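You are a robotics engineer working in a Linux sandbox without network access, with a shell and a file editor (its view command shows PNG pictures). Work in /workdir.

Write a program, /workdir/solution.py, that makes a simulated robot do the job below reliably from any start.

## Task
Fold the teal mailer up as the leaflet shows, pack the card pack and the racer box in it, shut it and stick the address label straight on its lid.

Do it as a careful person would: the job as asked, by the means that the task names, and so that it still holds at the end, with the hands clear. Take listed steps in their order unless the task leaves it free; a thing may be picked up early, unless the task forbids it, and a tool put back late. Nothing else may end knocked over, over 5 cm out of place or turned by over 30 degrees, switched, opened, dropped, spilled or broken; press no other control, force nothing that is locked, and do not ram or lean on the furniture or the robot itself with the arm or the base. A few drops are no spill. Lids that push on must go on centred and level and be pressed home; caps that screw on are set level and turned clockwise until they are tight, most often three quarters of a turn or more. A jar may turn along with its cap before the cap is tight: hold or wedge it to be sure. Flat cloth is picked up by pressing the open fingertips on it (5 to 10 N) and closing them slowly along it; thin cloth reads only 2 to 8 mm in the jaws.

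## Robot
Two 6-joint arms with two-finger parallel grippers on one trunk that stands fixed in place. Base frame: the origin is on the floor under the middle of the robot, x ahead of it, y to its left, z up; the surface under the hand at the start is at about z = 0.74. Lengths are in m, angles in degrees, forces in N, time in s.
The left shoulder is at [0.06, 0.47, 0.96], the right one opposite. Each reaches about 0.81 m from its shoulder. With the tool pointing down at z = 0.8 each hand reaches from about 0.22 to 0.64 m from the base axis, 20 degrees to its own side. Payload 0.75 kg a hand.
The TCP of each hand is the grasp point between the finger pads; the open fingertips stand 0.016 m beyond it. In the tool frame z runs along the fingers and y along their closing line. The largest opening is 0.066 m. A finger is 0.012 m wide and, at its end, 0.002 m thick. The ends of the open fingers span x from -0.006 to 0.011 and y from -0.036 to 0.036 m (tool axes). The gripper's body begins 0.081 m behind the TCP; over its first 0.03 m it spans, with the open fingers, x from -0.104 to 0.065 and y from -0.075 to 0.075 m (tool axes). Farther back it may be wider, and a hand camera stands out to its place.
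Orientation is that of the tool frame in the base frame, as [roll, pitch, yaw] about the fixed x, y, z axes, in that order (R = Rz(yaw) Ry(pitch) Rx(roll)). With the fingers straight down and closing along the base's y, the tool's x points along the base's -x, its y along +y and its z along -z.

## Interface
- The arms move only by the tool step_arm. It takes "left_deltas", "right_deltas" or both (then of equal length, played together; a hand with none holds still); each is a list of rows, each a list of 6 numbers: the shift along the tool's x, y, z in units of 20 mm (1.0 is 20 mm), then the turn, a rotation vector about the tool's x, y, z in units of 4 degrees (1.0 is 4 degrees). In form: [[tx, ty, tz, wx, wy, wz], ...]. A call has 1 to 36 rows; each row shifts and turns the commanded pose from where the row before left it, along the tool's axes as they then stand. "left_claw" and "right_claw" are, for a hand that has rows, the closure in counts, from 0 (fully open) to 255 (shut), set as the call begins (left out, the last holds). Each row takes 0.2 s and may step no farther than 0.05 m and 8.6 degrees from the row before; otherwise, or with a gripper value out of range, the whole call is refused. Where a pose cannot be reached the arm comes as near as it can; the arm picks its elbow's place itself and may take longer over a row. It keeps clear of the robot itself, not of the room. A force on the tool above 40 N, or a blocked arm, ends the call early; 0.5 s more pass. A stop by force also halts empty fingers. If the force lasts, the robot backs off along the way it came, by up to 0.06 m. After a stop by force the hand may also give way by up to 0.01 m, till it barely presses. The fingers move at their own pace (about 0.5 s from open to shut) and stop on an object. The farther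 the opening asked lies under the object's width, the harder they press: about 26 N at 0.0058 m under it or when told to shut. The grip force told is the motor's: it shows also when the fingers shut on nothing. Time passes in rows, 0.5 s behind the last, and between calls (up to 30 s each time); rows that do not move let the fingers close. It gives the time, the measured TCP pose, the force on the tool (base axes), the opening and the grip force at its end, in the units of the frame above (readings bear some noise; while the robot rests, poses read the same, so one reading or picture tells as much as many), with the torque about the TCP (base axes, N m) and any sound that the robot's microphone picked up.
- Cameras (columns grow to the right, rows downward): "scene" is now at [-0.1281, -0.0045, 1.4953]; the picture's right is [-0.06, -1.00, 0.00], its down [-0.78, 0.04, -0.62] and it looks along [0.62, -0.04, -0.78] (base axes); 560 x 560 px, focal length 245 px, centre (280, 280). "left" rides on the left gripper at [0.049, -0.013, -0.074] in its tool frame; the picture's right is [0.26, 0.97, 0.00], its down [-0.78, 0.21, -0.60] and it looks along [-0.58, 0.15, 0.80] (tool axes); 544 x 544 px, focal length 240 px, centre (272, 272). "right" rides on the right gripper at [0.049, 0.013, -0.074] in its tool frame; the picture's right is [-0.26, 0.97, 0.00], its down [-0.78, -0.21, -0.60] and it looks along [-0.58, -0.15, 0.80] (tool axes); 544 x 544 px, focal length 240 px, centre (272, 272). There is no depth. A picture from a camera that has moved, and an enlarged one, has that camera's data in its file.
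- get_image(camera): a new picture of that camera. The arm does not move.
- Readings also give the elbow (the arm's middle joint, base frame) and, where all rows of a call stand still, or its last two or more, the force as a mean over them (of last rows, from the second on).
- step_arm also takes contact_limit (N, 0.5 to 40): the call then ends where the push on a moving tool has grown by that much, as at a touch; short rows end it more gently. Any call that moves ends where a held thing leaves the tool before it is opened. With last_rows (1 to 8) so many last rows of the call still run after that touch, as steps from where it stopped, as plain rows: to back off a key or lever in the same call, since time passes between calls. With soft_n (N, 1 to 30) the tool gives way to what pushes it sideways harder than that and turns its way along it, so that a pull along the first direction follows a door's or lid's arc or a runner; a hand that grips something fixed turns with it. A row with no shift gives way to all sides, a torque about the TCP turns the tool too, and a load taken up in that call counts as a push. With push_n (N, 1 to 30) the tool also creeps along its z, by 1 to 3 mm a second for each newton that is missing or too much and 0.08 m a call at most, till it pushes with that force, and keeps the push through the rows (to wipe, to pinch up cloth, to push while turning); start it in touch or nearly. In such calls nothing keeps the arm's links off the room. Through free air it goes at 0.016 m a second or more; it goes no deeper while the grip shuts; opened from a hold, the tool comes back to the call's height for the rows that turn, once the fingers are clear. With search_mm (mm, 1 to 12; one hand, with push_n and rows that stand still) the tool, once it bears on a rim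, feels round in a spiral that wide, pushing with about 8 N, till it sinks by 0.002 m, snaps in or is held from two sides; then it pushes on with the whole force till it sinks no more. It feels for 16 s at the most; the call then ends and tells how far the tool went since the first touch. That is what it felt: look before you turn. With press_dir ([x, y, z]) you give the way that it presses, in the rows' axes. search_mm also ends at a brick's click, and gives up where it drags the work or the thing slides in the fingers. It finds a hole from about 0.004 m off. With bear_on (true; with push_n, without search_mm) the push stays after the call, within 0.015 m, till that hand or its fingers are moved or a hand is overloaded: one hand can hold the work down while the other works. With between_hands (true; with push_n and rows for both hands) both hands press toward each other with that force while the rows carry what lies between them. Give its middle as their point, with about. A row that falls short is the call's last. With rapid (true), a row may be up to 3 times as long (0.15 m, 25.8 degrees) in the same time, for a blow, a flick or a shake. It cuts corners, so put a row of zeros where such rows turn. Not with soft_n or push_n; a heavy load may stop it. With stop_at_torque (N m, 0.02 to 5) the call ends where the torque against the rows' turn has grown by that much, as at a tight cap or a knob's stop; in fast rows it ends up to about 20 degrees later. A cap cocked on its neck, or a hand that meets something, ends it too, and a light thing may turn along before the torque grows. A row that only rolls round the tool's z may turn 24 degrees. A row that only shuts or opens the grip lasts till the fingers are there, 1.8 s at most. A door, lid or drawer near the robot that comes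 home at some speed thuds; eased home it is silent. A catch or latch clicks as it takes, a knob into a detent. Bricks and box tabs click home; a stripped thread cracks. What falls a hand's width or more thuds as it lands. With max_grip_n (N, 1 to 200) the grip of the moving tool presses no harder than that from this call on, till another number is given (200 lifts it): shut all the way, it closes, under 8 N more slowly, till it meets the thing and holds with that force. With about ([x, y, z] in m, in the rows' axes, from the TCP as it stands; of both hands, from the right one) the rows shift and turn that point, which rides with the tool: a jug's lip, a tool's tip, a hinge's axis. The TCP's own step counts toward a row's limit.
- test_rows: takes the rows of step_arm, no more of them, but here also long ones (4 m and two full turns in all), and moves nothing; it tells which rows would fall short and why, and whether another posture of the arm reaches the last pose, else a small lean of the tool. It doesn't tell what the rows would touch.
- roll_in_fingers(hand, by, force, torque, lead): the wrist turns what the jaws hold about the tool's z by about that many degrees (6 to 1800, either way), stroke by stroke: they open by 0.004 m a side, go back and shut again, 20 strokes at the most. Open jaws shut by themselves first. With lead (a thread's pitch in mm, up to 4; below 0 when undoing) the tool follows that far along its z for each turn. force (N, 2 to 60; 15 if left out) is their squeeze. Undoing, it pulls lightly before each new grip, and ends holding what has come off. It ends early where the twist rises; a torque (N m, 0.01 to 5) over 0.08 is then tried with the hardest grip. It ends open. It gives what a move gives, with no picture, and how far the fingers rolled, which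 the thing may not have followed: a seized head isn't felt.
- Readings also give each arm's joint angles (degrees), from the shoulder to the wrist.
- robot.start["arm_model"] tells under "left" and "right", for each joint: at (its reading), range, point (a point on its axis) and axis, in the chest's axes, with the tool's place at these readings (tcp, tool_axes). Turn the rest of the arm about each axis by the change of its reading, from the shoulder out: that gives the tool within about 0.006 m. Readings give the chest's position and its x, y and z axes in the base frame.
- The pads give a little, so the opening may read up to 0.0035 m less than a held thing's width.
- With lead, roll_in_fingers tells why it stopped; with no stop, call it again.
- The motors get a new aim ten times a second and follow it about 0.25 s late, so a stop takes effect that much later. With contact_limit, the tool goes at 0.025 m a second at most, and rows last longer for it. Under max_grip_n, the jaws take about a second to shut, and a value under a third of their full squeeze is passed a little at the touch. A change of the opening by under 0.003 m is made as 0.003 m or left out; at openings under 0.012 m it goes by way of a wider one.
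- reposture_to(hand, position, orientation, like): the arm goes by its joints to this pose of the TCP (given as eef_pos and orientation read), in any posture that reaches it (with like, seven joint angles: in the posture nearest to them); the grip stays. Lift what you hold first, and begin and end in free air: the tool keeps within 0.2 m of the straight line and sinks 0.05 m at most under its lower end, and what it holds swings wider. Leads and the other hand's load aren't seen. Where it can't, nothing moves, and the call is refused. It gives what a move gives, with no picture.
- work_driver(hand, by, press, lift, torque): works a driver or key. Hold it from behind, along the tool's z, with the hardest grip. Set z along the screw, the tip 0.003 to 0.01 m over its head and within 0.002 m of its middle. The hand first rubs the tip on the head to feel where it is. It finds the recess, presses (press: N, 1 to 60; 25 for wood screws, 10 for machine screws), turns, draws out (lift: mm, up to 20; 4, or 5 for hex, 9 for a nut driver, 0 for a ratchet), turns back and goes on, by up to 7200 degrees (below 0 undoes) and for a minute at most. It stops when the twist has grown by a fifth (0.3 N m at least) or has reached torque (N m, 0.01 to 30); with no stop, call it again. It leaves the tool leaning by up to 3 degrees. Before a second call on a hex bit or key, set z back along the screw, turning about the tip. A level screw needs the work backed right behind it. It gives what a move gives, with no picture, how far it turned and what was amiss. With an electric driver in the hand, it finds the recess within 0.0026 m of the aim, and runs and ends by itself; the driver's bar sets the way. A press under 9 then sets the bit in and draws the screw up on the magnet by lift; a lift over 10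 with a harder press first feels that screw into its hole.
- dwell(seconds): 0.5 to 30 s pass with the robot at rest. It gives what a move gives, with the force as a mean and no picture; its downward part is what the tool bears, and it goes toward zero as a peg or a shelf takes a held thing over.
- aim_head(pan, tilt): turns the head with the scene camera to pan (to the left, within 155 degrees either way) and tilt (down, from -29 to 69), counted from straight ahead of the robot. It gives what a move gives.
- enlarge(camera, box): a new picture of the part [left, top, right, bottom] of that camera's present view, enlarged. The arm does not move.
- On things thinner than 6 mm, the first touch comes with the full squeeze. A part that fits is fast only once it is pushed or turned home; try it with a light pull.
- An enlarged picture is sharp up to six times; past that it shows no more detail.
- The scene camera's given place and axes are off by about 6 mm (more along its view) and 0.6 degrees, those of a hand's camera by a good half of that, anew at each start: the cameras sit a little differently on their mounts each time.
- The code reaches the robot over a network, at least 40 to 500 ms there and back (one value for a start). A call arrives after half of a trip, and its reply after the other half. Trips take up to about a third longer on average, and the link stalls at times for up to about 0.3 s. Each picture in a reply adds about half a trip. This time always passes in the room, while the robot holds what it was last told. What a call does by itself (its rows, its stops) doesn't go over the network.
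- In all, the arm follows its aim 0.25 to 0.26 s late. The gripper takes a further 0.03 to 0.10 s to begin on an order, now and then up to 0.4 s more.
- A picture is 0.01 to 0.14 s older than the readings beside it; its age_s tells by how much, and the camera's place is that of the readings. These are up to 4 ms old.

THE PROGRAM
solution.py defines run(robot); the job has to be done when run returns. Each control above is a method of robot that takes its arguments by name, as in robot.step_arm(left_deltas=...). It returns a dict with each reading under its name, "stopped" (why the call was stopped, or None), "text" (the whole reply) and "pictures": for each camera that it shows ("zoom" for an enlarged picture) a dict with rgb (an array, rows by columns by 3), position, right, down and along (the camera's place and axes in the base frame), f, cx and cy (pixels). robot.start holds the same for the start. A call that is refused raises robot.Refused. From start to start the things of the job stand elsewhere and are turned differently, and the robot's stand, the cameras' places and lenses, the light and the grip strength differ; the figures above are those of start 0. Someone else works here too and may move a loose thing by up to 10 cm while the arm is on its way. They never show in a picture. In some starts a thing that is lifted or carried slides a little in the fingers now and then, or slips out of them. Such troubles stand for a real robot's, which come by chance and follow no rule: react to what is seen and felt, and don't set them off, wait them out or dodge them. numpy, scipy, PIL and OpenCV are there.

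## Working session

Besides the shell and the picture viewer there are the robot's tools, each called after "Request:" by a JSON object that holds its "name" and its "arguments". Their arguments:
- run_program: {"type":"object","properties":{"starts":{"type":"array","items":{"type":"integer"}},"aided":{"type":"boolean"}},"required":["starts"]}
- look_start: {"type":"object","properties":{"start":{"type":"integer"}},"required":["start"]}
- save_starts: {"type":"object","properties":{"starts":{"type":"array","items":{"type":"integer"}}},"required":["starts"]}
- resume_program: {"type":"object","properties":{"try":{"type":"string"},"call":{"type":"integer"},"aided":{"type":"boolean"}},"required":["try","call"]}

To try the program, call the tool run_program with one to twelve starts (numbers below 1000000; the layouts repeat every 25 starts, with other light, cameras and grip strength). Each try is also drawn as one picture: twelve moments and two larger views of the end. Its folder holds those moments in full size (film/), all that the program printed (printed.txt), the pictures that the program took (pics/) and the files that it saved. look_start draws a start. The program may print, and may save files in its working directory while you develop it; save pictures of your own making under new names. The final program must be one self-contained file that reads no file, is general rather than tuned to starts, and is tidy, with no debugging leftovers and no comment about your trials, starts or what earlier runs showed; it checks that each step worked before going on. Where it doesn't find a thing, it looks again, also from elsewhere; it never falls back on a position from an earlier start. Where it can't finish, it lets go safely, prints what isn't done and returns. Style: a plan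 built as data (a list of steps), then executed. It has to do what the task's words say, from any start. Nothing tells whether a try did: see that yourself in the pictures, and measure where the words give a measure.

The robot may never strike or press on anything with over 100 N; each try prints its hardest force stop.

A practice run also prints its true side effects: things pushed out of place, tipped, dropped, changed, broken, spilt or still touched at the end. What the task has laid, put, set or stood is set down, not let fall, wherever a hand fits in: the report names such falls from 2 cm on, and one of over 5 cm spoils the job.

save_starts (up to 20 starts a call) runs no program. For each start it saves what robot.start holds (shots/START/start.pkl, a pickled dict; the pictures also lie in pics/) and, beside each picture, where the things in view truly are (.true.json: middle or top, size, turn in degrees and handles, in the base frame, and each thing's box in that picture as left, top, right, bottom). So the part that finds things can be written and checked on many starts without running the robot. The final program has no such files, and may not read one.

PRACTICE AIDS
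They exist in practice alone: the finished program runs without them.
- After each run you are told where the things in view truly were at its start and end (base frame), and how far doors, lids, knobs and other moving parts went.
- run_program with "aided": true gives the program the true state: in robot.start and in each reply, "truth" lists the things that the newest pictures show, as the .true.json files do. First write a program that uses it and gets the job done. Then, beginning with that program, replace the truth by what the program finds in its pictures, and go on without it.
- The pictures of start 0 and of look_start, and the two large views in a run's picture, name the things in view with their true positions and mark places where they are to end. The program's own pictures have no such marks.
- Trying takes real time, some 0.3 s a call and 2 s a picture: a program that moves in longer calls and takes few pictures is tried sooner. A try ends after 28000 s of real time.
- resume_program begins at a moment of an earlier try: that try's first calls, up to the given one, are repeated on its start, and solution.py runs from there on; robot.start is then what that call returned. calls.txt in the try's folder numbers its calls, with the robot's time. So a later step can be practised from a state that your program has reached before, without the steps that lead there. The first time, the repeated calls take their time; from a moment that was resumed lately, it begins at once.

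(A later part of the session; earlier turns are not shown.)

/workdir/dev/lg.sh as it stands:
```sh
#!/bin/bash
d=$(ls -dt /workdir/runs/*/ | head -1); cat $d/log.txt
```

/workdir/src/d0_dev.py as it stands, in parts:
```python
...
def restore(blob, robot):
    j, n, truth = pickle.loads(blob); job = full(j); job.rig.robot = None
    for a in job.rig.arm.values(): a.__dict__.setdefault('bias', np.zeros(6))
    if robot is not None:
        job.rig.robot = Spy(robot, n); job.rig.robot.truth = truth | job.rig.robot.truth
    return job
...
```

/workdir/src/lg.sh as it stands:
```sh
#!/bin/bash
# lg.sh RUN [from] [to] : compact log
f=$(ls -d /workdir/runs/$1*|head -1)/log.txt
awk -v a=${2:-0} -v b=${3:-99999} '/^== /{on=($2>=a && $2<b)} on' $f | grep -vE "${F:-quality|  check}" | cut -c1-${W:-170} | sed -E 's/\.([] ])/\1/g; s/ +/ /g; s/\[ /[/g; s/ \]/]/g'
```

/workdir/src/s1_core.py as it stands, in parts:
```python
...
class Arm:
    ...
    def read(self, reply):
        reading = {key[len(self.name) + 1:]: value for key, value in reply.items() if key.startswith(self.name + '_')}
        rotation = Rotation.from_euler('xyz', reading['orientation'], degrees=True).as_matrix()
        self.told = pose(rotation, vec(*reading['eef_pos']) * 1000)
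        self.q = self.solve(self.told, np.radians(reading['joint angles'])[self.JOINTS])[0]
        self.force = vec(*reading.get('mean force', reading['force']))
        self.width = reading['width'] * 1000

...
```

Request:
{"name": "resume_program", "arguments": {"try": "080_start13", "call": 650, "aided": true}}

```text
start 13: the program ran to its end; ended at 1238 s after 59 calls; force stops 3, the hardest at 46 N; side effects: none; picture: runs/081_start13/film.png
truly, at the start (base frame, m): teal mailer middle [0.348, 0.0, 0.741], turned -90.0 degrees; card pack middle [0.345, 0.323, 0.758], turned -6.0 degrees; teal mailer inside top [0.352, 0.0, 0.743], turned -90.0 degrees; racer box middle [0.365, 0.452, 0.76], turned -13.0 degrees; address label middle [0.278, -0.348, 0.815], turned -99.0 degrees; teal mailer right outer wall middle [0.347, -0.126, 0.741], turned to -0.0 degrees (shut 90.0, open 0.0); teal mailer left inner wall middle [0.348, 0.197, 0.741], turned to 0.0 degrees (shut 90.0, open 0.0); teal mailer right wall top middle [0.347, -0.162, 0.741], turned to 0.0 degrees (shut 90.0, open 0.0); teal mailer right front ear middle [0.26, -0.115, 0.741], turned to -0.0 degrees (shut 90.0, open 0.0); teal mailer left wall top middle [0.348, 0.162, 0.741], turned to 0.0 degrees (shut 90.0, open 0.0); teal mailer right back ear middle [0.435, -0.115, 0.741], turned to 0.0 degrees (shut 90.0, open 0.0); teal mailer right inner wall middle [0.347, -0.197, 0.741], turned to 0.0 degrees (shut 90.0, open 0.0); teal mailer left outer wall middle [0.348, 0.126, 0.741], turned to -0.0 degrees (shut 90.0, open 0.0); teal mailer front wall middle [0.259, 0.0, 0.741], turned to 0.0 degrees (shut 90.0, open 0.0); teal mailer back wall middle [0.437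, 0.0, 0.741], turned to -0.0 degrees (shut 90.0, open 0.0); teal mailer left back ear middle [0.436, 0.115, 0.741], turned to 0.0 degrees (shut 90.0, open 0.0)
truly, at the end (base frame, m): teal mailer middle [0.401, 0.015, 0.741], turned -91.0 degrees; card pack middle [0.344, 0.325, 0.758], turned -6.0 degrees; teal mailer inside top [0.405, 0.015, 0.743], turned -91.0 degrees; racer box middle [0.365, 0.452, 0.76], turned -13.0 degrees; address label middle [0.278, -0.348, 0.815], turned -99.0 degrees; label feeder middle [0.319, -0.355, 0.777], turned -99.0 degrees; teal mailer left lid wing middle [0.459, 0.12, 0.862], turned to 0.4 degrees (shut 90.0, open 0.0); order board middle [0.355, 0.392, 0.744], turned -9.0 degrees; teal mailer left wall top middle [0.402, 0.105, 0.807], turned to 81.8 degrees (shut 90.0, open 0.0); teal mailer right lid wing middle [0.457, -0.092, 0.862], turned to 0.0 degrees (shut 90.0, open 0.0); teal mailer left front ear middle [0.37, 0.105, 0.773], turned to 89.5 degrees (shut 90.0, open 0.0); teal mailer left outer wall middle [0.402, 0.108, 0.774], turned to 89.6 degrees (shut 90.0, open 0.0); teal mailer left inner wall middle [0.402, 0.101, 0.775], turned to 97.5 degrees (shut 90.0, open 0.0); teal mailer left back ear middle [0.433, 0.104, 0.773], turned to 89.5 degrees (shut 90.0, open 0.0); teal mailer right wall top middle [0.399, -0.076, 0.807], turned to 81.7 degrees (shut 90.0, open 0.0); teal mailer tuck flap middle [0.459, 0.014, 0.945], turned to 0.0 degrees (shut 90.0, open 0.0)
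truly, parts that move: teal mailer right outer wall turns from 90 (shut) to 0 (open) degrees: -0 at the start, -0 to 90.4 on the way, 89.6 at the end; teal mailer left inner wall turns from 90 (shut) to 0 (open) degrees: 0 at the start, 0 to 111.6 on the way, 97.5 at the end; teal mailer right wall top turns from 90 (shut) to 0 (open) degrees: 0 at the start, 0 to 99.6 on the way, 81.7 at the end; teal mailer right front ear turns from 90 (shut) to 0 (open) degrees: -0 at the start, -19.4 to 142.5 on the way, 89.5 at the end; teal mailer left wall top turns from 90 (shut) to 0 (open) degrees: 0 at the start, 0 to 99.1 on the way, 81.8 at the end; teal mailer right back ear turns from 90 (shut) to 0 (open) degrees: 0 at the start, -20.8 to 154.2 on the way, 89.5 at the end; teal mailer right inner wall turns from 90 (shut) to 0 (open) degrees: 0 at the start, -0.2 to 100.1 on the way, 97.6 at the end; teal mailer left outer wall turns from 90 (shut) to 0 (open) degrees: -0 at the start, -0 to 90.4 on the way, 89.6 at the end
pack the card pack: the mailer has been moved
```

```bash
cd /workdir; src/lg.sh 081 | head -34 | cut -c1-170
```

```text
== 650 t1143 r620 pack the card pack #0.0
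 thing 653 card [341 325 749] 84 err [-1.3 0.2 0] -0.6
 mv 654 l [341 325 870] err [-14 -3 -13] 2.1 q [34 6 121 -8 58 -59] aim-q [-0.4 7.9 2.9 -1.8 3.1 -0] [2 -1 6] True
 mv 655 l [341 325 826] err [-12 -5 -8] 2.0 q [34 12 123 -8 51 -57] aim-q [-0.7 7.8 3.7 -2.4 2.5 0.9] [2 -2 4] True
 mv 656 l [341 325 826] err [-9 -5 -5] 1.5 q [34 11 123 -9 51 -56] aim-q [-0.7 6.4 2.9 -2 2.8 0.2] [0 -0 -8] True
 mv 657 l [341 325 826] err [-8 -4 -5] 1.4 q [34 11 123 -9 51 -56] aim-q [-0.8 6.7 2.6 -2.2 3.1 0.4] [-1 -0 -6] True
 mv 658 l [341 325 826] err [-6 -3 -4] 1.4 q [34 11 122 -9 51 -57] aim-q [-0.8 7.5 2.6 -2.4 3.1 0.6] [-4 2 -3] True
 thing 659 card [342 325 749] 84 err [-0.8 -0 0] -0.1 0.98 [0.52 0.53]
 mv 660 l [342 325 786] err [-4 -3 -1] 1.2 q [34 18 123 -10 45 -54] aim-q [-0.9 7.8 4.3 -2.5 1.8 0.8] [3 -2 4] True
 mv 661 l [342 325 786] err [-4 -4 -1] 1.1 q [34 17 123 -11 45 -54] aim-q [-1 6.3 4.1 -2.7 1.9 0.9] [8 -5 -5] True
 mv 662 l [342 325 786] err [-2 -3 -0] 1.0 q [34 17 123 -11 45 -54] aim-q [-1 6.4 3.4 -2.4 2.1 0.6] [0 -1 -5] True
 mv 663 l [342 325 786] err [-1 -3 -0] 0.5 q [34 17 123 -11 45 -54] aim-q [-1.1 7.1 3.4 -2.4 2.5 0.4] [-0 0 -4] True
 thing 664 card [342 325 749] 84 err [-0.8 0.3 0] -0.4 0.99 [0.33 0.29]
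 mv 665 l [342 325 756] err [-2 -3 -0] 1.0 q [33 22 123 -12 40 -53] aim-q [-1.1 7.6 4.7 -3.1 1.4 1.1] [2 -0 5] True
 jump 667 card pack [1 -2 31] 0 tilt 1
 mv 667 l [342 325 786] err [-1 -3 1] 1.0 q [33 17 123 -11 45 -54] aim-q [-1.2 6.5 3.4 -2.3 2.7 0.3] [2 -2 -7] True
 jump 668 card pack [52 -100 5] -83 tilt 1
 mv 668 l [385 219 787] err [6 4 4] 1.3 q [41 24 110 -12 40 -130] aim-q [-0.2 7.9 4 0.1 0.7 -1.1] [-7 6 2] True
 jump 669 card pack [19 -219 56] 1 tilt 5
 mv 669 l [387 -5 835] err [24 10 12] 5.6 q [58 52 46 -14 79 -118] aim-q [0.2 5.3 9.6 3.8 -2.9 -0.5] [-4 9 -0] True
 jump 671 card pack [25 11 9] 2 tilt 11
 mv 671 l [411 5 840] err [26 11 16] 5.9 q [57 55 40 -19 83 -117] aim-q [-0.1 4.8 10.5 3.6 -3.1 0.3] [-11 19 -2] True
 jump 672 card pack [-101 313 -22] 80 tilt 1
 mv 672 l [342 325 840] err [-6 1 -6] 0.8 q [33 10 122 -10 53 -57] aim-q [-0.7 6.3 3.4 -1.9 2.8 0.6] [6 -5 -4] True
 jump 673 card pack [2 -6 -73] -1 tilt 0
 mv 673 l [342 325 761] err [-3 -5 1] 0.7 q [34 21 123 -12 41 -53] aim-q [-0.8 7.8 4.6 -2.9 1.4 1.1] [0 -1 5] True
 mv 674 l [342 325 761] err [-2 -2 -0] 0.4 q [34 21 123 -13 41 -53] aim-q [-1.2 7.6 4.6 -2.8 1.4 1] [0 -1 4] True
 mv 675 l [342 325 761] err [-1 -1 -1] 0.4 q [33 21 123 -13 40 -53] aim-q [-1.1 6.4 4.5 -2.9 1.7 1.4] [8 -6 -7] True
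 mv 676 l [342 325 761] err [-1 -0 0] 0.3 q [33 21 123 -13 41 -53] aim-q [-1 6.4 3.8 -3.1 2.2 1.7] [1 -0 -8] True
 mv 677 l [342 325 756] err [-2 -1 -1] 0.5 q [34 22 123 -13 40 -52] aim-q [-0.9 7.7 4.1 -2.7 1.3 1.2] [-5 3 4] True
 mv 679 l [342 325 870] err [-4 6 -5] 0.5 q [33 6 120 -10 59 -58] aim-q [-0.4 6.8 1.8 -2 3.7 0.5] [-1 -0 -7] True
SETBACK the mailer has been moved
 mv 680 l [337 319 949] err [-5 9 -6] 0.6 q [34 -2 113 -9 74 -58] aim-q [0.2 7.8 0.5 -1.6 4.2 0.2] [1 -0 -5] True
 mv 681 l [370 290 960] err [-14 -1 -8] 4.9 q [14 -2 115 31 66 1] aim-q [1 6.5 1.2 -7.1 1.2 5.5] [8 -2 0] True
```

```bash
cd /workdir/src; cat > /tmp/t.py <<'E'
exec(open('/workdir/src/lib.py').read())
import pickle,glob
for r,cks in (('077_start13',(195,282,299,324)),('080_start13',(382,395,412,437,489,508,529,550,598,650))):
  for ck in cks:
    try: j=restore(open(f'/workdir/runs/{r}/ck_{ck}.pkl','rb').read(),None)
    except Exception as e: continue
    print(ck,*[f'{h[0]} {np.degrees(a.extra_sag).round(1)} {(a.command-a.told)[:3,3].round()}' for h,a in j.rig.arm.items()])
E
OFFLINE=1 python3 /tmp/t.py | sed -E 's/\.([] ])/\1/g; s/ +/ /g'
```

```text
195 l [-0.1 0 -0.1 -0.1 -0 0 ] [ 3 -2 14] r [-0.1 0.1 -0.2 0.1 0.2 -0.1] [1 1 9]
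282 l [ 0.1 -0 -0.1 -0 -0.1 0.2] [ 2 -4 14] r [-0.1 0 -0.1 0.1 -0.1 -0.2] [1 0 8]
299 l [-0 0.1 -0.2 0.1 0.1 -0.1] [ 4 -1 13] r [-0.1 0 -0.1 0.1 -0.1 -0.2] [1 1 6]
324 l [ 0.1 -0 -0.2 0 0 -0 ] [ 2 -2 10] r [-0.2 0.1 0.1 0.2 -0.2 -0.3] [ 4 -0 12]
382 l [ 0.1 0.1 -0.2 -0.1 0.1 0.1] [ 3 -1 11] r [ 0.1 0.2 -0.3 0.4 0 -0 ] [ 5 1 -2]
395 l [ 0 0.1 -0.1 0 0.1 -0.1] [ 3 -1 13] r [ 0.1 0.2 -0.3 0.4 0 -0 ] [ 3 1 -5]
412 l [-0.1 0.1 -0.3 -0.2 0.3 0.1] [ 4 -1 13] r [ 0.1 0.2 -0.3 0.4 0 -0 ] [ 3 1 -7]
437 l [-0.1 0.1 -0.2 -0 0.2 -0.1] [ 3 -1 14] r [ 0.3 1.4 0 -0.8 0.2 0 ] [ 3 1 -3]
489 l [ 0 0.1 0.1 -0.2 0 0.1] [ 3 4 -1] r [ 0.3 1.6 0.1 -0.9 0.1 -0 ] [3 2 6]
508 l [-0.2 1.8 0.4 -0.5 0.3 1.3] [2 3 1] r [ 0.3 1.6 0.1 -0.9 0.1 -0 ] [2 1 5]
529 l [-0.1 2 0.4 -0.7 0.5 1.8] [ 0 5 -17] r [ 0.1 1.2 0.1 -0.5 -0.1 -0.1] [2 2 5]
550 l [-0.2 3.3 1.2 -1.2 0.8 1.8] [ -2 8 -33] r [ 0 1 0.1 -0.3 -0.1 -0.4] [2 3 7]
598 l [-0.1 4.7 2.1 -1.9 1.1 2.2] [ -7 13 -56] r [-0 0.4 -0 -0.2 -0.1 -0.3] [ 3 1 10]
650 l [ 0.2 8 5.2 0.6 1.1 -0.6] [-12 16 -49] r [ 0 0.2 -0.3 -0.2 0.2 -0.1] [2 1 6]
```

```bash
cd /workdir; ls; ls src; wc -l src/s*.py src/d0_dev.py
```

```text
__pycache__
dev
pics
runs
shots
solution.py
src
start0
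tmp1.py
tmp2.py
v
d0_dev.py
dp.py
dry.py
ed.py
l1.py
l2.py
l3.py
l4.py
l5.py
lg.sh
lib.py
mk.py
mont.py
o1.py
o10.py
o11.py
o12.py
o13.py
o14.py
o15.py
o16.py
o17.py
o18.py
o2.py
o3.py
o4.py
o5.py
o6.py
o7.py
o8.py
o9.py
old
pv.py
q.py
s1_core.py
s2_model.py
s2b_track.py
s2c_things.py
s3_cal.py
s4_job.py
s4b_label.py
s5_plan.py
v0.py
v1.py
v2.py
v3.py
v4.py
v5.py
vl.py
x1.py
x10.py
x11.py
x12.py
x13.py
x14.py
x15.py
x2.py
x3.py
x4.py
x5.py
x6.py
x7.py
x8.py
x9.py
xb.py
xr.py
   462 src/s1_core.py
   201 src/s2_model.py
   128 src/s2b_track.py
   168 src/s2c_things.py
    95 src/s3_cal.py
   748 src/s4_job.py
   138 src/s4b_label.py
   162 src/s5_plan.py
    95 src/d0_dev.py
  2197 total
```

```bash
cd /workdir/src; cat s1_core.py
```

```text
"""Fold the teal mailer, pack it, shut it and label it.

Lengths are in mm and angles in degrees unless a name says otherwise. The mailer's own frame has its
origin under the middle of its floor, X towards the lid, Y to the left and Z up.
"""
import itertools
from functools import partial

import cv2
import numpy as np
from scipy.ndimage import binary_fill_holes, map_coordinates
from scipy.optimize import least_squares, minimize
from scipy.spatial.transform import Rotation

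TABLE = 740.0
HANDS = ('left', 'right')
SIDE = {'left': 1, 'right': -1}
OTHER = {'left': 'right', 'right': 'left'}
EX, EY, EZ = np.eye(3)
inv = np.linalg.inv
norm = np.linalg.norm


class Setback(Exception):
    """A step went wrong in a way that another attempt may mend."""


class Slip(Setback):
    """What was between the fingers has left them."""


class Moved(Setback):
    """A thing is no longer where it was seen."""


class Stuck(Exception):
    """A step has failed too often."""


# ---------------------------------------------------------------- geometry

def vec(*values):
    return np.array(values, float)


def sin(degrees):
    return np.sin(np.radians(degrees))


def cos(degrees):
    return np.cos(np.radians(degrees))


def wrap(degrees, period=360):
    return (degrees + period / 2) % period - period / 2


def unit(v):
    return np.asarray(v, float) / norm(v)


def spin(rotvec):
    """Rotation matrix of a rotation vector in radians."""
    return cv2.Rodrigues(np.asarray(rotvec, float))[0]


def rotvec_of(rotation):
    return Rotation.from_matrix(rotation[:3, :3]).as_rotvec()


def turn(axis, degrees):
    return spin(unit(axis) * np.radians(degrees))


def pose(rotation=np.eye(3), place=(0, 0, 0)):
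    result = np.eye(4)
    result[:3, :3], result[:3, 3] = rotation, place
    return result


def shift(x=0.0, y=0.0, z=0.0):
    return pose(place=(x, y, z))


def nudge(six):
    """Pose of a shift in mm followed by a rotation vector in degrees."""
    return pose(spin(np.radians(six[3:])), six[:3])


def about(point, axis, degrees):
    rotation = turn(axis, degrees)
    return pose(rotation, point - rotation @ point)


def on_table(x, y, yaw, z=0.0):
    return pose(turn(EZ, yaw), (x, y, TABLE + z))


def yaw_of(frame):
    return np.degrees(np.arctan2(frame[1, 0], frame[0, 0]))


def carry(frame, points):
    return np.asarray(points, float) @ frame[:3, :3].T + frame[:3, 3]


def gap(a, b):
    """Distance and angle between two poses."""
    return norm(a[:3, 3] - b[:3, 3]), np.degrees(norm(rotvec_of(a[:3, :3].T @ b[:3, :3])))


def between(a, b, share):
    rotation = a[:3, :3] @ spin(share * rotvec_of(a[:3, :3].T @ b[:3, :3]))
    return pose(rotation, a[:3, 3] + share * (b[:3, 3] - a[:3, 3]))


def pieces(a, b, stride, twist):
    distance, angle = gap(a, b)
    return max(1, int(np.ceil(max(distance / stride, angle / twist) - 1e-6)))


def attitude(lean_x, lean_y, camera):
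    """Tool axes of a hand that leans towards X and Y by these angles, its camera on the side of this bearing."""
    z = -unit([np.tan(np.radians(lean_x)), np.tan(np.radians(lean_y)), 1])
    y = unit(np.cross(z, [cos(camera), sin(camera), 0]))
    return np.column_stack([np.cross(y, z), y, z])


# ---------------------------------------------------------------- arms

TIP = shift(3.7, 0, 16)            # the point between the ends of the fingers, in the tool frame
OPEN = 66.0


class Arm:
    """One arm: its kinematics, the errors found in them, and the lag that friction gives its joints."""

    JOINTS = [0, 1, 3, 4, 5, 6]
    STIFFNESS = vec(110, 190, 170, 30, 60, 15) * 1000
    SAG = vec(0, 2.35, 1.3, 6, 3, 0)              # degrees for each metre that the hand's weight hangs out
    PLAY = vec(0.17, 0.01, -0.03, 0.15, 0.17, 0.19)
    EASY = np.radians([45, 15, 80, 0, 70, 0])

    def __init__(self, name, start):
        model = {key: np.array(value, float) for key, value in start['arm_model'][name].items()
                 if key in ('at', 'range', 'point', 'axis', 'tcp', 'tool_axes')}
        chest = vec(*start['chest position'])
        self.name = name
        self.zero = np.radians(model['at'][self.JOINTS])
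        self.limits = np.radians(model['range'][self.JOINTS])
        self.points = (model['point'][self.JOINTS] + chest) * 1000
        self.axes = np.array([unit(axis) for axis in model['axis'][self.JOINTS]])
        self.tool = pose(Rotation.from_matrix(model['tool_axes'].T).as_matrix(), (model['tcp'] + chest) * 1000)
        self.base, self.offsets = np.eye(4), np.zeros(6)
        self.extra_sag, self.extra_play = np.zeros(6), np.zeros(6)
        self.read(start)
        self.mount = self.told_mount = inv(self.told) @ Picture(start['pictures'][name]).camera
        self.asked = OPEN
        self.restart()

    def chain(self, q):
        """Tool pose and Jacobian at these joint angles."""
        frame, axes, points = np.eye(4), [], []
        for axis, point, angle in zip(self.axes, self.points, q - self.zero):
            axes.append(frame[:3, :3] @ axis)
            points.append(carry(frame, point))
            rotation = spin(axis * angle)
            frame = frame @ pose(rotation, point - rotation @ point)
        frame = frame @ self.tool
        return frame, np.vstack([np.cross(axes, frame[:3, 3] - np.array(points)).T, np.transpose(axes)])

    def solve(self, target, q):
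        """Joint angles near q that give this tool pose, and what they miss it by."""
        weights = vec(1, 1, 1, 200, 200, 200)
        for _ in range(60):
            frame, jacobian = self.chain(q)
            error = np.r_[target[:3, 3] - frame[:3, 3], rotvec_of(target @ inv(frame))] * weights
            if norm(error) < 0.01:
                break
            jacobian = jacobian * weights[:, None]
            step = jacobian.T @ np.linalg.solve(jacobian @ jacobian.T + 10 * np.eye(6), error)
            q = q + step / max(1, np.abs(step).max() / 0.3)
        return q, norm(error)

    def true_tool(self, q):
        return self.base @ self.chain(q + self.offsets)[0]

    @property
    def tip(self):
        return self.true_tool(self.q) @ TIP

    @property
    def flipped(self):
        return self.q[4] < 0

    def joints_for(self, tip, near=None, flipped=False):
        """Motor angles that bring the fingertips to this pose: near the given ones, or with the wrist bent this way."""
        q, miss = self.solve(inv(self.base) @ tip @ inv(TIP), self.EASY if near is None else near + self.offsets)
        if near is None:
            q = wrap(q, 2 * np.pi)
            if (q[4] < 0) != flipped:
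                q = self.solve(inv(self.base) @ tip @ inv(TIP),
                               wrap(q * vec(1, 1, 1, 1, -1, 1) + vec(0, 0, 0, np.pi, 0, np.pi), 2 * np.pi))[0]
        q = q - self.offsets
        if miss > 1 or np.minimum(q - self.limits[:, 0], self.limits[:, 1] - q).min() < np.radians(1):
            raise Setback(f'the {self.name} hand cannot reach {tip[:3, 3].round()}')
        return q

    def reaches(self, *path, flipped=False):
        q = None
        try:
            for tip in path:
                q = self.joints_for(tip, q, flipped)
        except Setback:
            return False
        return True

    def read(self, reply):
        reading = {key[len(self.name) + 1:]: value for key, value in reply.items() if key.startswith(self.name + '_')}
        rotation = Rotation.from_euler('xyz', reading['orientation'], degrees=True).as_matrix()
        self.told = pose(rotation, vec(*reading['eef_pos']) * 1000)
        self.q = self.solve(self.told, np.radians(reading['joint angles'])[self.JOINTS])[0]
        self.force = vec(*reading.get('mean force', reading['force']))
        self.width = reading['width'] * 1000

    def restart(self, command=None):
        """Take the present place as the goal. After a stop the robot does so too, and makes up for the arm's weight."""
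        self.command = self.told if command is None else command
        self.bias = self.lag(self.q)[0] * (command is None)
        self.aim = self.solve(self.command, self.q)[0] + self.bias
        self.goal, self.synced = self.tip, command is not None

    def command_for(self, aim):
        return self.chain(aim - self.bias)[0]

    def lag(self, q):
        """By how much the joints hang under their aims, and by how much more friction holds them back."""
        frame, jacobian = self.chain(q)
        lever = (jacobian[2] - 120 * np.cross(jacobian[3:].T, frame[:3, 2])[:, 2]) / 1000
        return (np.radians(self.SAG * lever) + self.extra_sag,
                np.radians(self.PLAY + 1.6 * np.abs(lever)) + self.extra_play)

    def aims_along(self, path, force):
        """Motor aims that lead the fingertips along the path in spite of friction, pushing with this force."""
        sag, play = self.lag(self.q)
        drag = np.clip((self.aim - self.q - sag) / play, -1, 1)
        q, aims, self.run = self.q, [], np.zeros(6)
        for tip in path:
            step = self.joints_for(tip, q) - q
            q = q + step
            self.run = np.where(step * self.run < 0, step, self.run + step)
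            drag = np.clip(drag + step / np.radians(0.04), -1, 1)
            sag, play = self.lag(q)
            push = force(tip) if callable(force) else force
            aims.append(q + sag + play * drag + self.chain(q)[1][:3].T @ push / self.STIFFNESS)
        return aims

    def learn_lag(self):
        """After a move through free air, note by how much each joint has stayed behind its aim."""
        sag, play = self.lag(self.q)
        way = np.sign(self.run) * (np.abs(self.run) > np.radians(0.08))
        surprise = np.clip(self.aim - self.q - sag - play * way, -0.01, 0.01) * np.abs(way)
        self.extra_sag += 0.4 * surprise
        self.extra_play = np.clip(self.extra_play + 0.06 * surprise * way, -0.001, 0.004)


class Rig:
    """Both arms and the cameras, moved by true fingertip poses."""

    def __init__(self, robot):
        self.robot = robot
        self.arm = {hand: Arm(hand, robot.start) for hand in HANDS}
        self.head, self.view, self.clicks = np.eye(4), None, 0

    def call(self, control, **arguments):
        try:
            reply = getattr(self.robot, control)(**arguments)
        except self.robot.Refused as refusal:
            raise Setback(f'{control} was refused: {refusal}')
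        if 'left_eef_pos' in reply:
            for arm in self.arm.values():
                arm.read(reply)
        self.clicks += str(reply.get('heard')).count('click')
        return reply

    @staticmethod
    def in_step(starts, goals, stride, twist):
        """Cut the hands' ways through their goals into equally many short pieces."""
        ways = {hand: [starts[hand]] for hand in goals}
        for i in range(max(map(len, goals.values()))):
            ends = {hand: (ways[hand][-1], goals[hand][min(i, len(goals[hand]) - 1)]) for hand in goals}
            count = max(pieces(*pair, stride, twist) for pair in ends.values())
            for hand, pair in ends.items():
                ways[hand] += [between(*pair, (k + 1) / count) for k in range(count)]
        return ways

    def move(self, goals, stride=25.0, width=None, force=None, free=False, rest=1, carrying=False, **options):
        """Lead the fingertips straight through their goals, a stride in each fifth of a second.

        goals, width and force are given by hand; free says that the move ends in free air. Unless something is
        being carried, the move goes on when card slips out of the fingers.
        """
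        goals = {hand: goal if isinstance(goal, list) else [goal] for hand, goal in goals.items()}
        ways = self.in_step({hand: self.arm[hand].goal for hand in goals}, goals, stride, 6.5)
        aims = {hand: self.arm[hand].aims_along(way[1:], (force or {}).get(hand, np.zeros(3)))
                for hand, way in ways.items()}
        joints = np.hstack([[self.arm[hand].aim, *aims[hand]] for hand in goals])
        joints = np.vstack([np.linspace(a, b, int(np.degrees(np.abs(b - a).max()) / 10) + 2)[1:]
                            for a, b in zip(joints, joints[1:])])
        commands = self.in_step({hand: self.arm[hand].command for hand in goals},
                                {hand: [self.arm[hand].command_for(aim) for aim in joints[:, 6 * i:6 * i + 6]]
                                 for i, hand in enumerate(goals)}, 49, 8.4)
        try:
            self.play({hand: way + way[-1:] * rest for hand, way in commands.items()}, width or {}, options)
        except Slip:
            if carrying:
                raise
            reached = np.argmin([sum(sum(gap(way[i], self.arm[hand].tip)) for hand, way in ways.items())
                                 for i in range(max(map(len, ways.values())) - 1)])
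            return self.move({hand: way[reached + 1:] for hand, way in ways.items()}, stride, width, force, free, rest,
                             **options)
        for hand in goals:
            arm = self.arm[hand]
            arm.command, arm.aim, arm.goal = commands[hand][-1], aims[hand][-1], ways[hand][-1]
            if free and arm.synced:
                arm.learn_lag()

    @staticmethod
    def rows(way):
        steps = [inv(a) @ b for a, b in zip(way, way[1:])]
        return [np.r_[step[:3, 3] / 20, np.degrees(rotvec_of(step)) / 4].tolist() for step in steps]

    def allows(self, hand, path):
        """Whether the robot, which keeps clear of its own body, would let the fingertips take this path."""
        arm = self.arm[hand]
        way = [arm.command] + list(map(arm.command_for, arm.aims_along(path, np.zeros(3))))
        return 'every row is in reach' in self.call('test_rows', **{f'{hand}_deltas': self.rows(way)})['text']

    def play(self, commands, width, options):
        rows = {hand: self.rows(way) for hand, way in commands.items()}
        claws = {f'{hand}_claw': int(round(255 * (1 - opening / OPEN))) for hand, opening in width.items()}
        for hand, opening in width.items():
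            self.arm[hand].asked = opening
        for first in range(0, max(map(len, rows.values())), 36):
            deltas = {f'{hand}_deltas': rows[hand][first:first + 36] for hand in rows}
            reply = self.call('step_arm', **deltas, **claws, **options)
            trouble = reply['stopped'] or next((key for key in reply if 'out of reach' in key), None)
            if trouble:
                note('trouble', {hand: (np.degrees(self.arm[hand].q).round(), gap(self.arm[hand].told, commands[hand][min(first + 36, len(commands[hand]) - 1)])) for hand in rows})  # dev
                for hand in rows:
                    self.arm[hand].restart()
                raise (Slip if 'held thing' in trouble else Setback)(f'a move was stopped: {trouble}')

    def grip(self, hand, width, rest=4, **options):
        self.play({hand: [self.arm[hand].command] * (rest + 1)}, {hand: width}, options)

    def settle(self, *hands, within=0.7):
        for _ in range(3):
            late = {hand: self.arm[hand].goal for hand in hands
                    if gap(self.arm[hand].tip, self.arm[hand].goal)[0] > within}
            if not late:
                break
            self.move(late, free=True)

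    def insist(self, hand, push, most, within=2.5):
        """Push harder and harder, up to this many newtons, till the fingertips have got to their goal."""
        arm = self.arm[hand]
        for _ in range(4):
            short = (arm.goal - arm.tip)[:3, 3]
            note('insist', short.round(1), push.round(1))  # dev
            if norm(short) < within:
                break
            jacobian = arm.chain(arm.q)[1][:3]
            push = push + 0.7 * np.linalg.solve(jacobian / arm.STIFFNESS @ jacobian.T, short)
            push = push * min(1, most / norm(push))
            self.move({hand: arm.goal}, force={hand: push}, rest=2)
        return push

    def travel(self, goals, width=None, **options):
        """Take the hands through free air to these poses, turning them the way that their joints allow."""
        ends = {hand: (self.arm[hand].q, self.arm[hand].joints_for(goal, flipped=self.arm[hand].flipped))
                for hand, goal in goals.items()}
        count = max(int(np.degrees(np.abs(b - a).max()) / 6) + 1 for a, b in ends.values())
        ways = {}
        for hand, (a, b) in ends.items():
            arm, ways[hand] = self.arm[hand], []
            for share in np.linspace(0, 1, count + 1)[1:]:
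                place = between(arm.goal, goals[hand], share)[:3, 3]
                ways[hand].append(pose((arm.true_tool(a + share * (b - a)) @ TIP)[:3, :3], place))
        self.move(ways, width=width, free=True, **{'stride': 35} | options)

    def anchor(self, hand, tip, flipped=False):
        """Go to a pose in free air by its absolute place, after which the robot's aim is known exactly."""
        arm = self.arm[hand]
        q = arm.joints_for(tip, flipped=flipped)
        tool = arm.chain(q)[0]
        self.call('reposture_to', hand=hand, position=(tool[:3, 3] / 1000).tolist(),
                  orientation=Rotation.from_matrix(tool[:3, :3]).as_euler('xyz', degrees=True).tolist(),
                  like=np.insert(np.degrees(q), 2, 0).tolist())
        arm.restart(tool)

    def enter(self, hand, path):
        """Go to the start of a path with the wrist bent the way that lets the hand follow it, if there is one."""
        for flipped in (False, True):
            if self.arm[hand].reaches(*path, flipped=flipped):
                self.anchor(hand, path[0], flipped)
                return True
        return False

    def picture(self, camera):
        picture = Picture(self.call('get_image', camera=camera)['pictures'][camera])
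        if camera in HANDS:
            arm = self.arm[camera]
            picture.q, picture.camera = arm.q, arm.true_tool(arm.q) @ arm.mount
        else:
            picture.camera, self.view = picture.camera @ self.head, picture
        return picture

    def close_up(self, point, span):
        """The head's view of this many millimetres round a point."""
        size = len(self.view.rgb)
        half = min(span * self.view.focal / carry(inv(self.view.camera), point)[2], size) / 2
        middle = np.clip(self.view.pixels(point), half, size - half)
        box = np.r_[middle - half, middle + half].astype(int).tolist()
        picture = Picture(self.call('enlarge', camera='scene', box=box)['pictures']['zoom'])
        picture.camera = self.view.camera
        return picture

    def correct_head(self, camera):
        self.head, self.view.camera = self.head @ inv(self.view.camera) @ camera, camera


class Picture:
    """A picture with the pose and lens of its camera."""

    def __init__(self, data):
        self.rgb = np.asarray(data['rgb'], np.float32)
        self.focal, self.centre = data['f'], vec(data['cx'], data['cy'])
        axes = np.column_stack([data['right'], data['down'], data['along']])
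        self.camera = pose(Rotation.from_matrix(axes).as_matrix(), vec(*data['position']) * 1000)
        smooth = cv2.GaussianBlur(self.rgb, (0, 0), 0.6)
        red, green, blue = smooth.transpose(2, 0, 1)
        self.hsv = cv2.cvtColor(smooth, cv2.COLOR_RGB2HSV).transpose(2, 0, 1)
        self.light = green
        self.teal = (np.minimum(green, 1.3 * blue) + np.minimum(blue, 1.3 * green)) / 2 - red
        self.tint = (np.minimum(green, blue) - red) / (np.maximum(green, blue) + 15)
        card = (self.tint > 0.25).astype(np.uint8)
        self.dim = 0.55 * np.percentile(green, 85)
        plain = (np.maximum(red, green) > self.dim) & (self.tint < 0.12)
        self.evidence = (card * 1.0 - plain * (1 - cv2.dilate(card, np.ones((7, 7)))))[::2, ::2]

    def pixels(self, points, camera=None):
        local = carry(inv(self.camera if camera is None else camera), points)
        return local[..., :2] / np.maximum(local[..., 2:], 1.0) * self.focal + self.centre

    def rays(self, pixels):
        flat = (np.asarray(pixels) - self.centre) / self.focal
        return np.concatenate([flat, np.ones_like(flat[..., :1])], -1) @ self.camera[:3, :3].T

    @staticmethod
    def sample(layer, pixels, outside=np.nan):
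        return map_coordinates(layer, [pixels[..., 1] - 0.5, pixels[..., 0] - 0.5], order=1, cval=outside)
```

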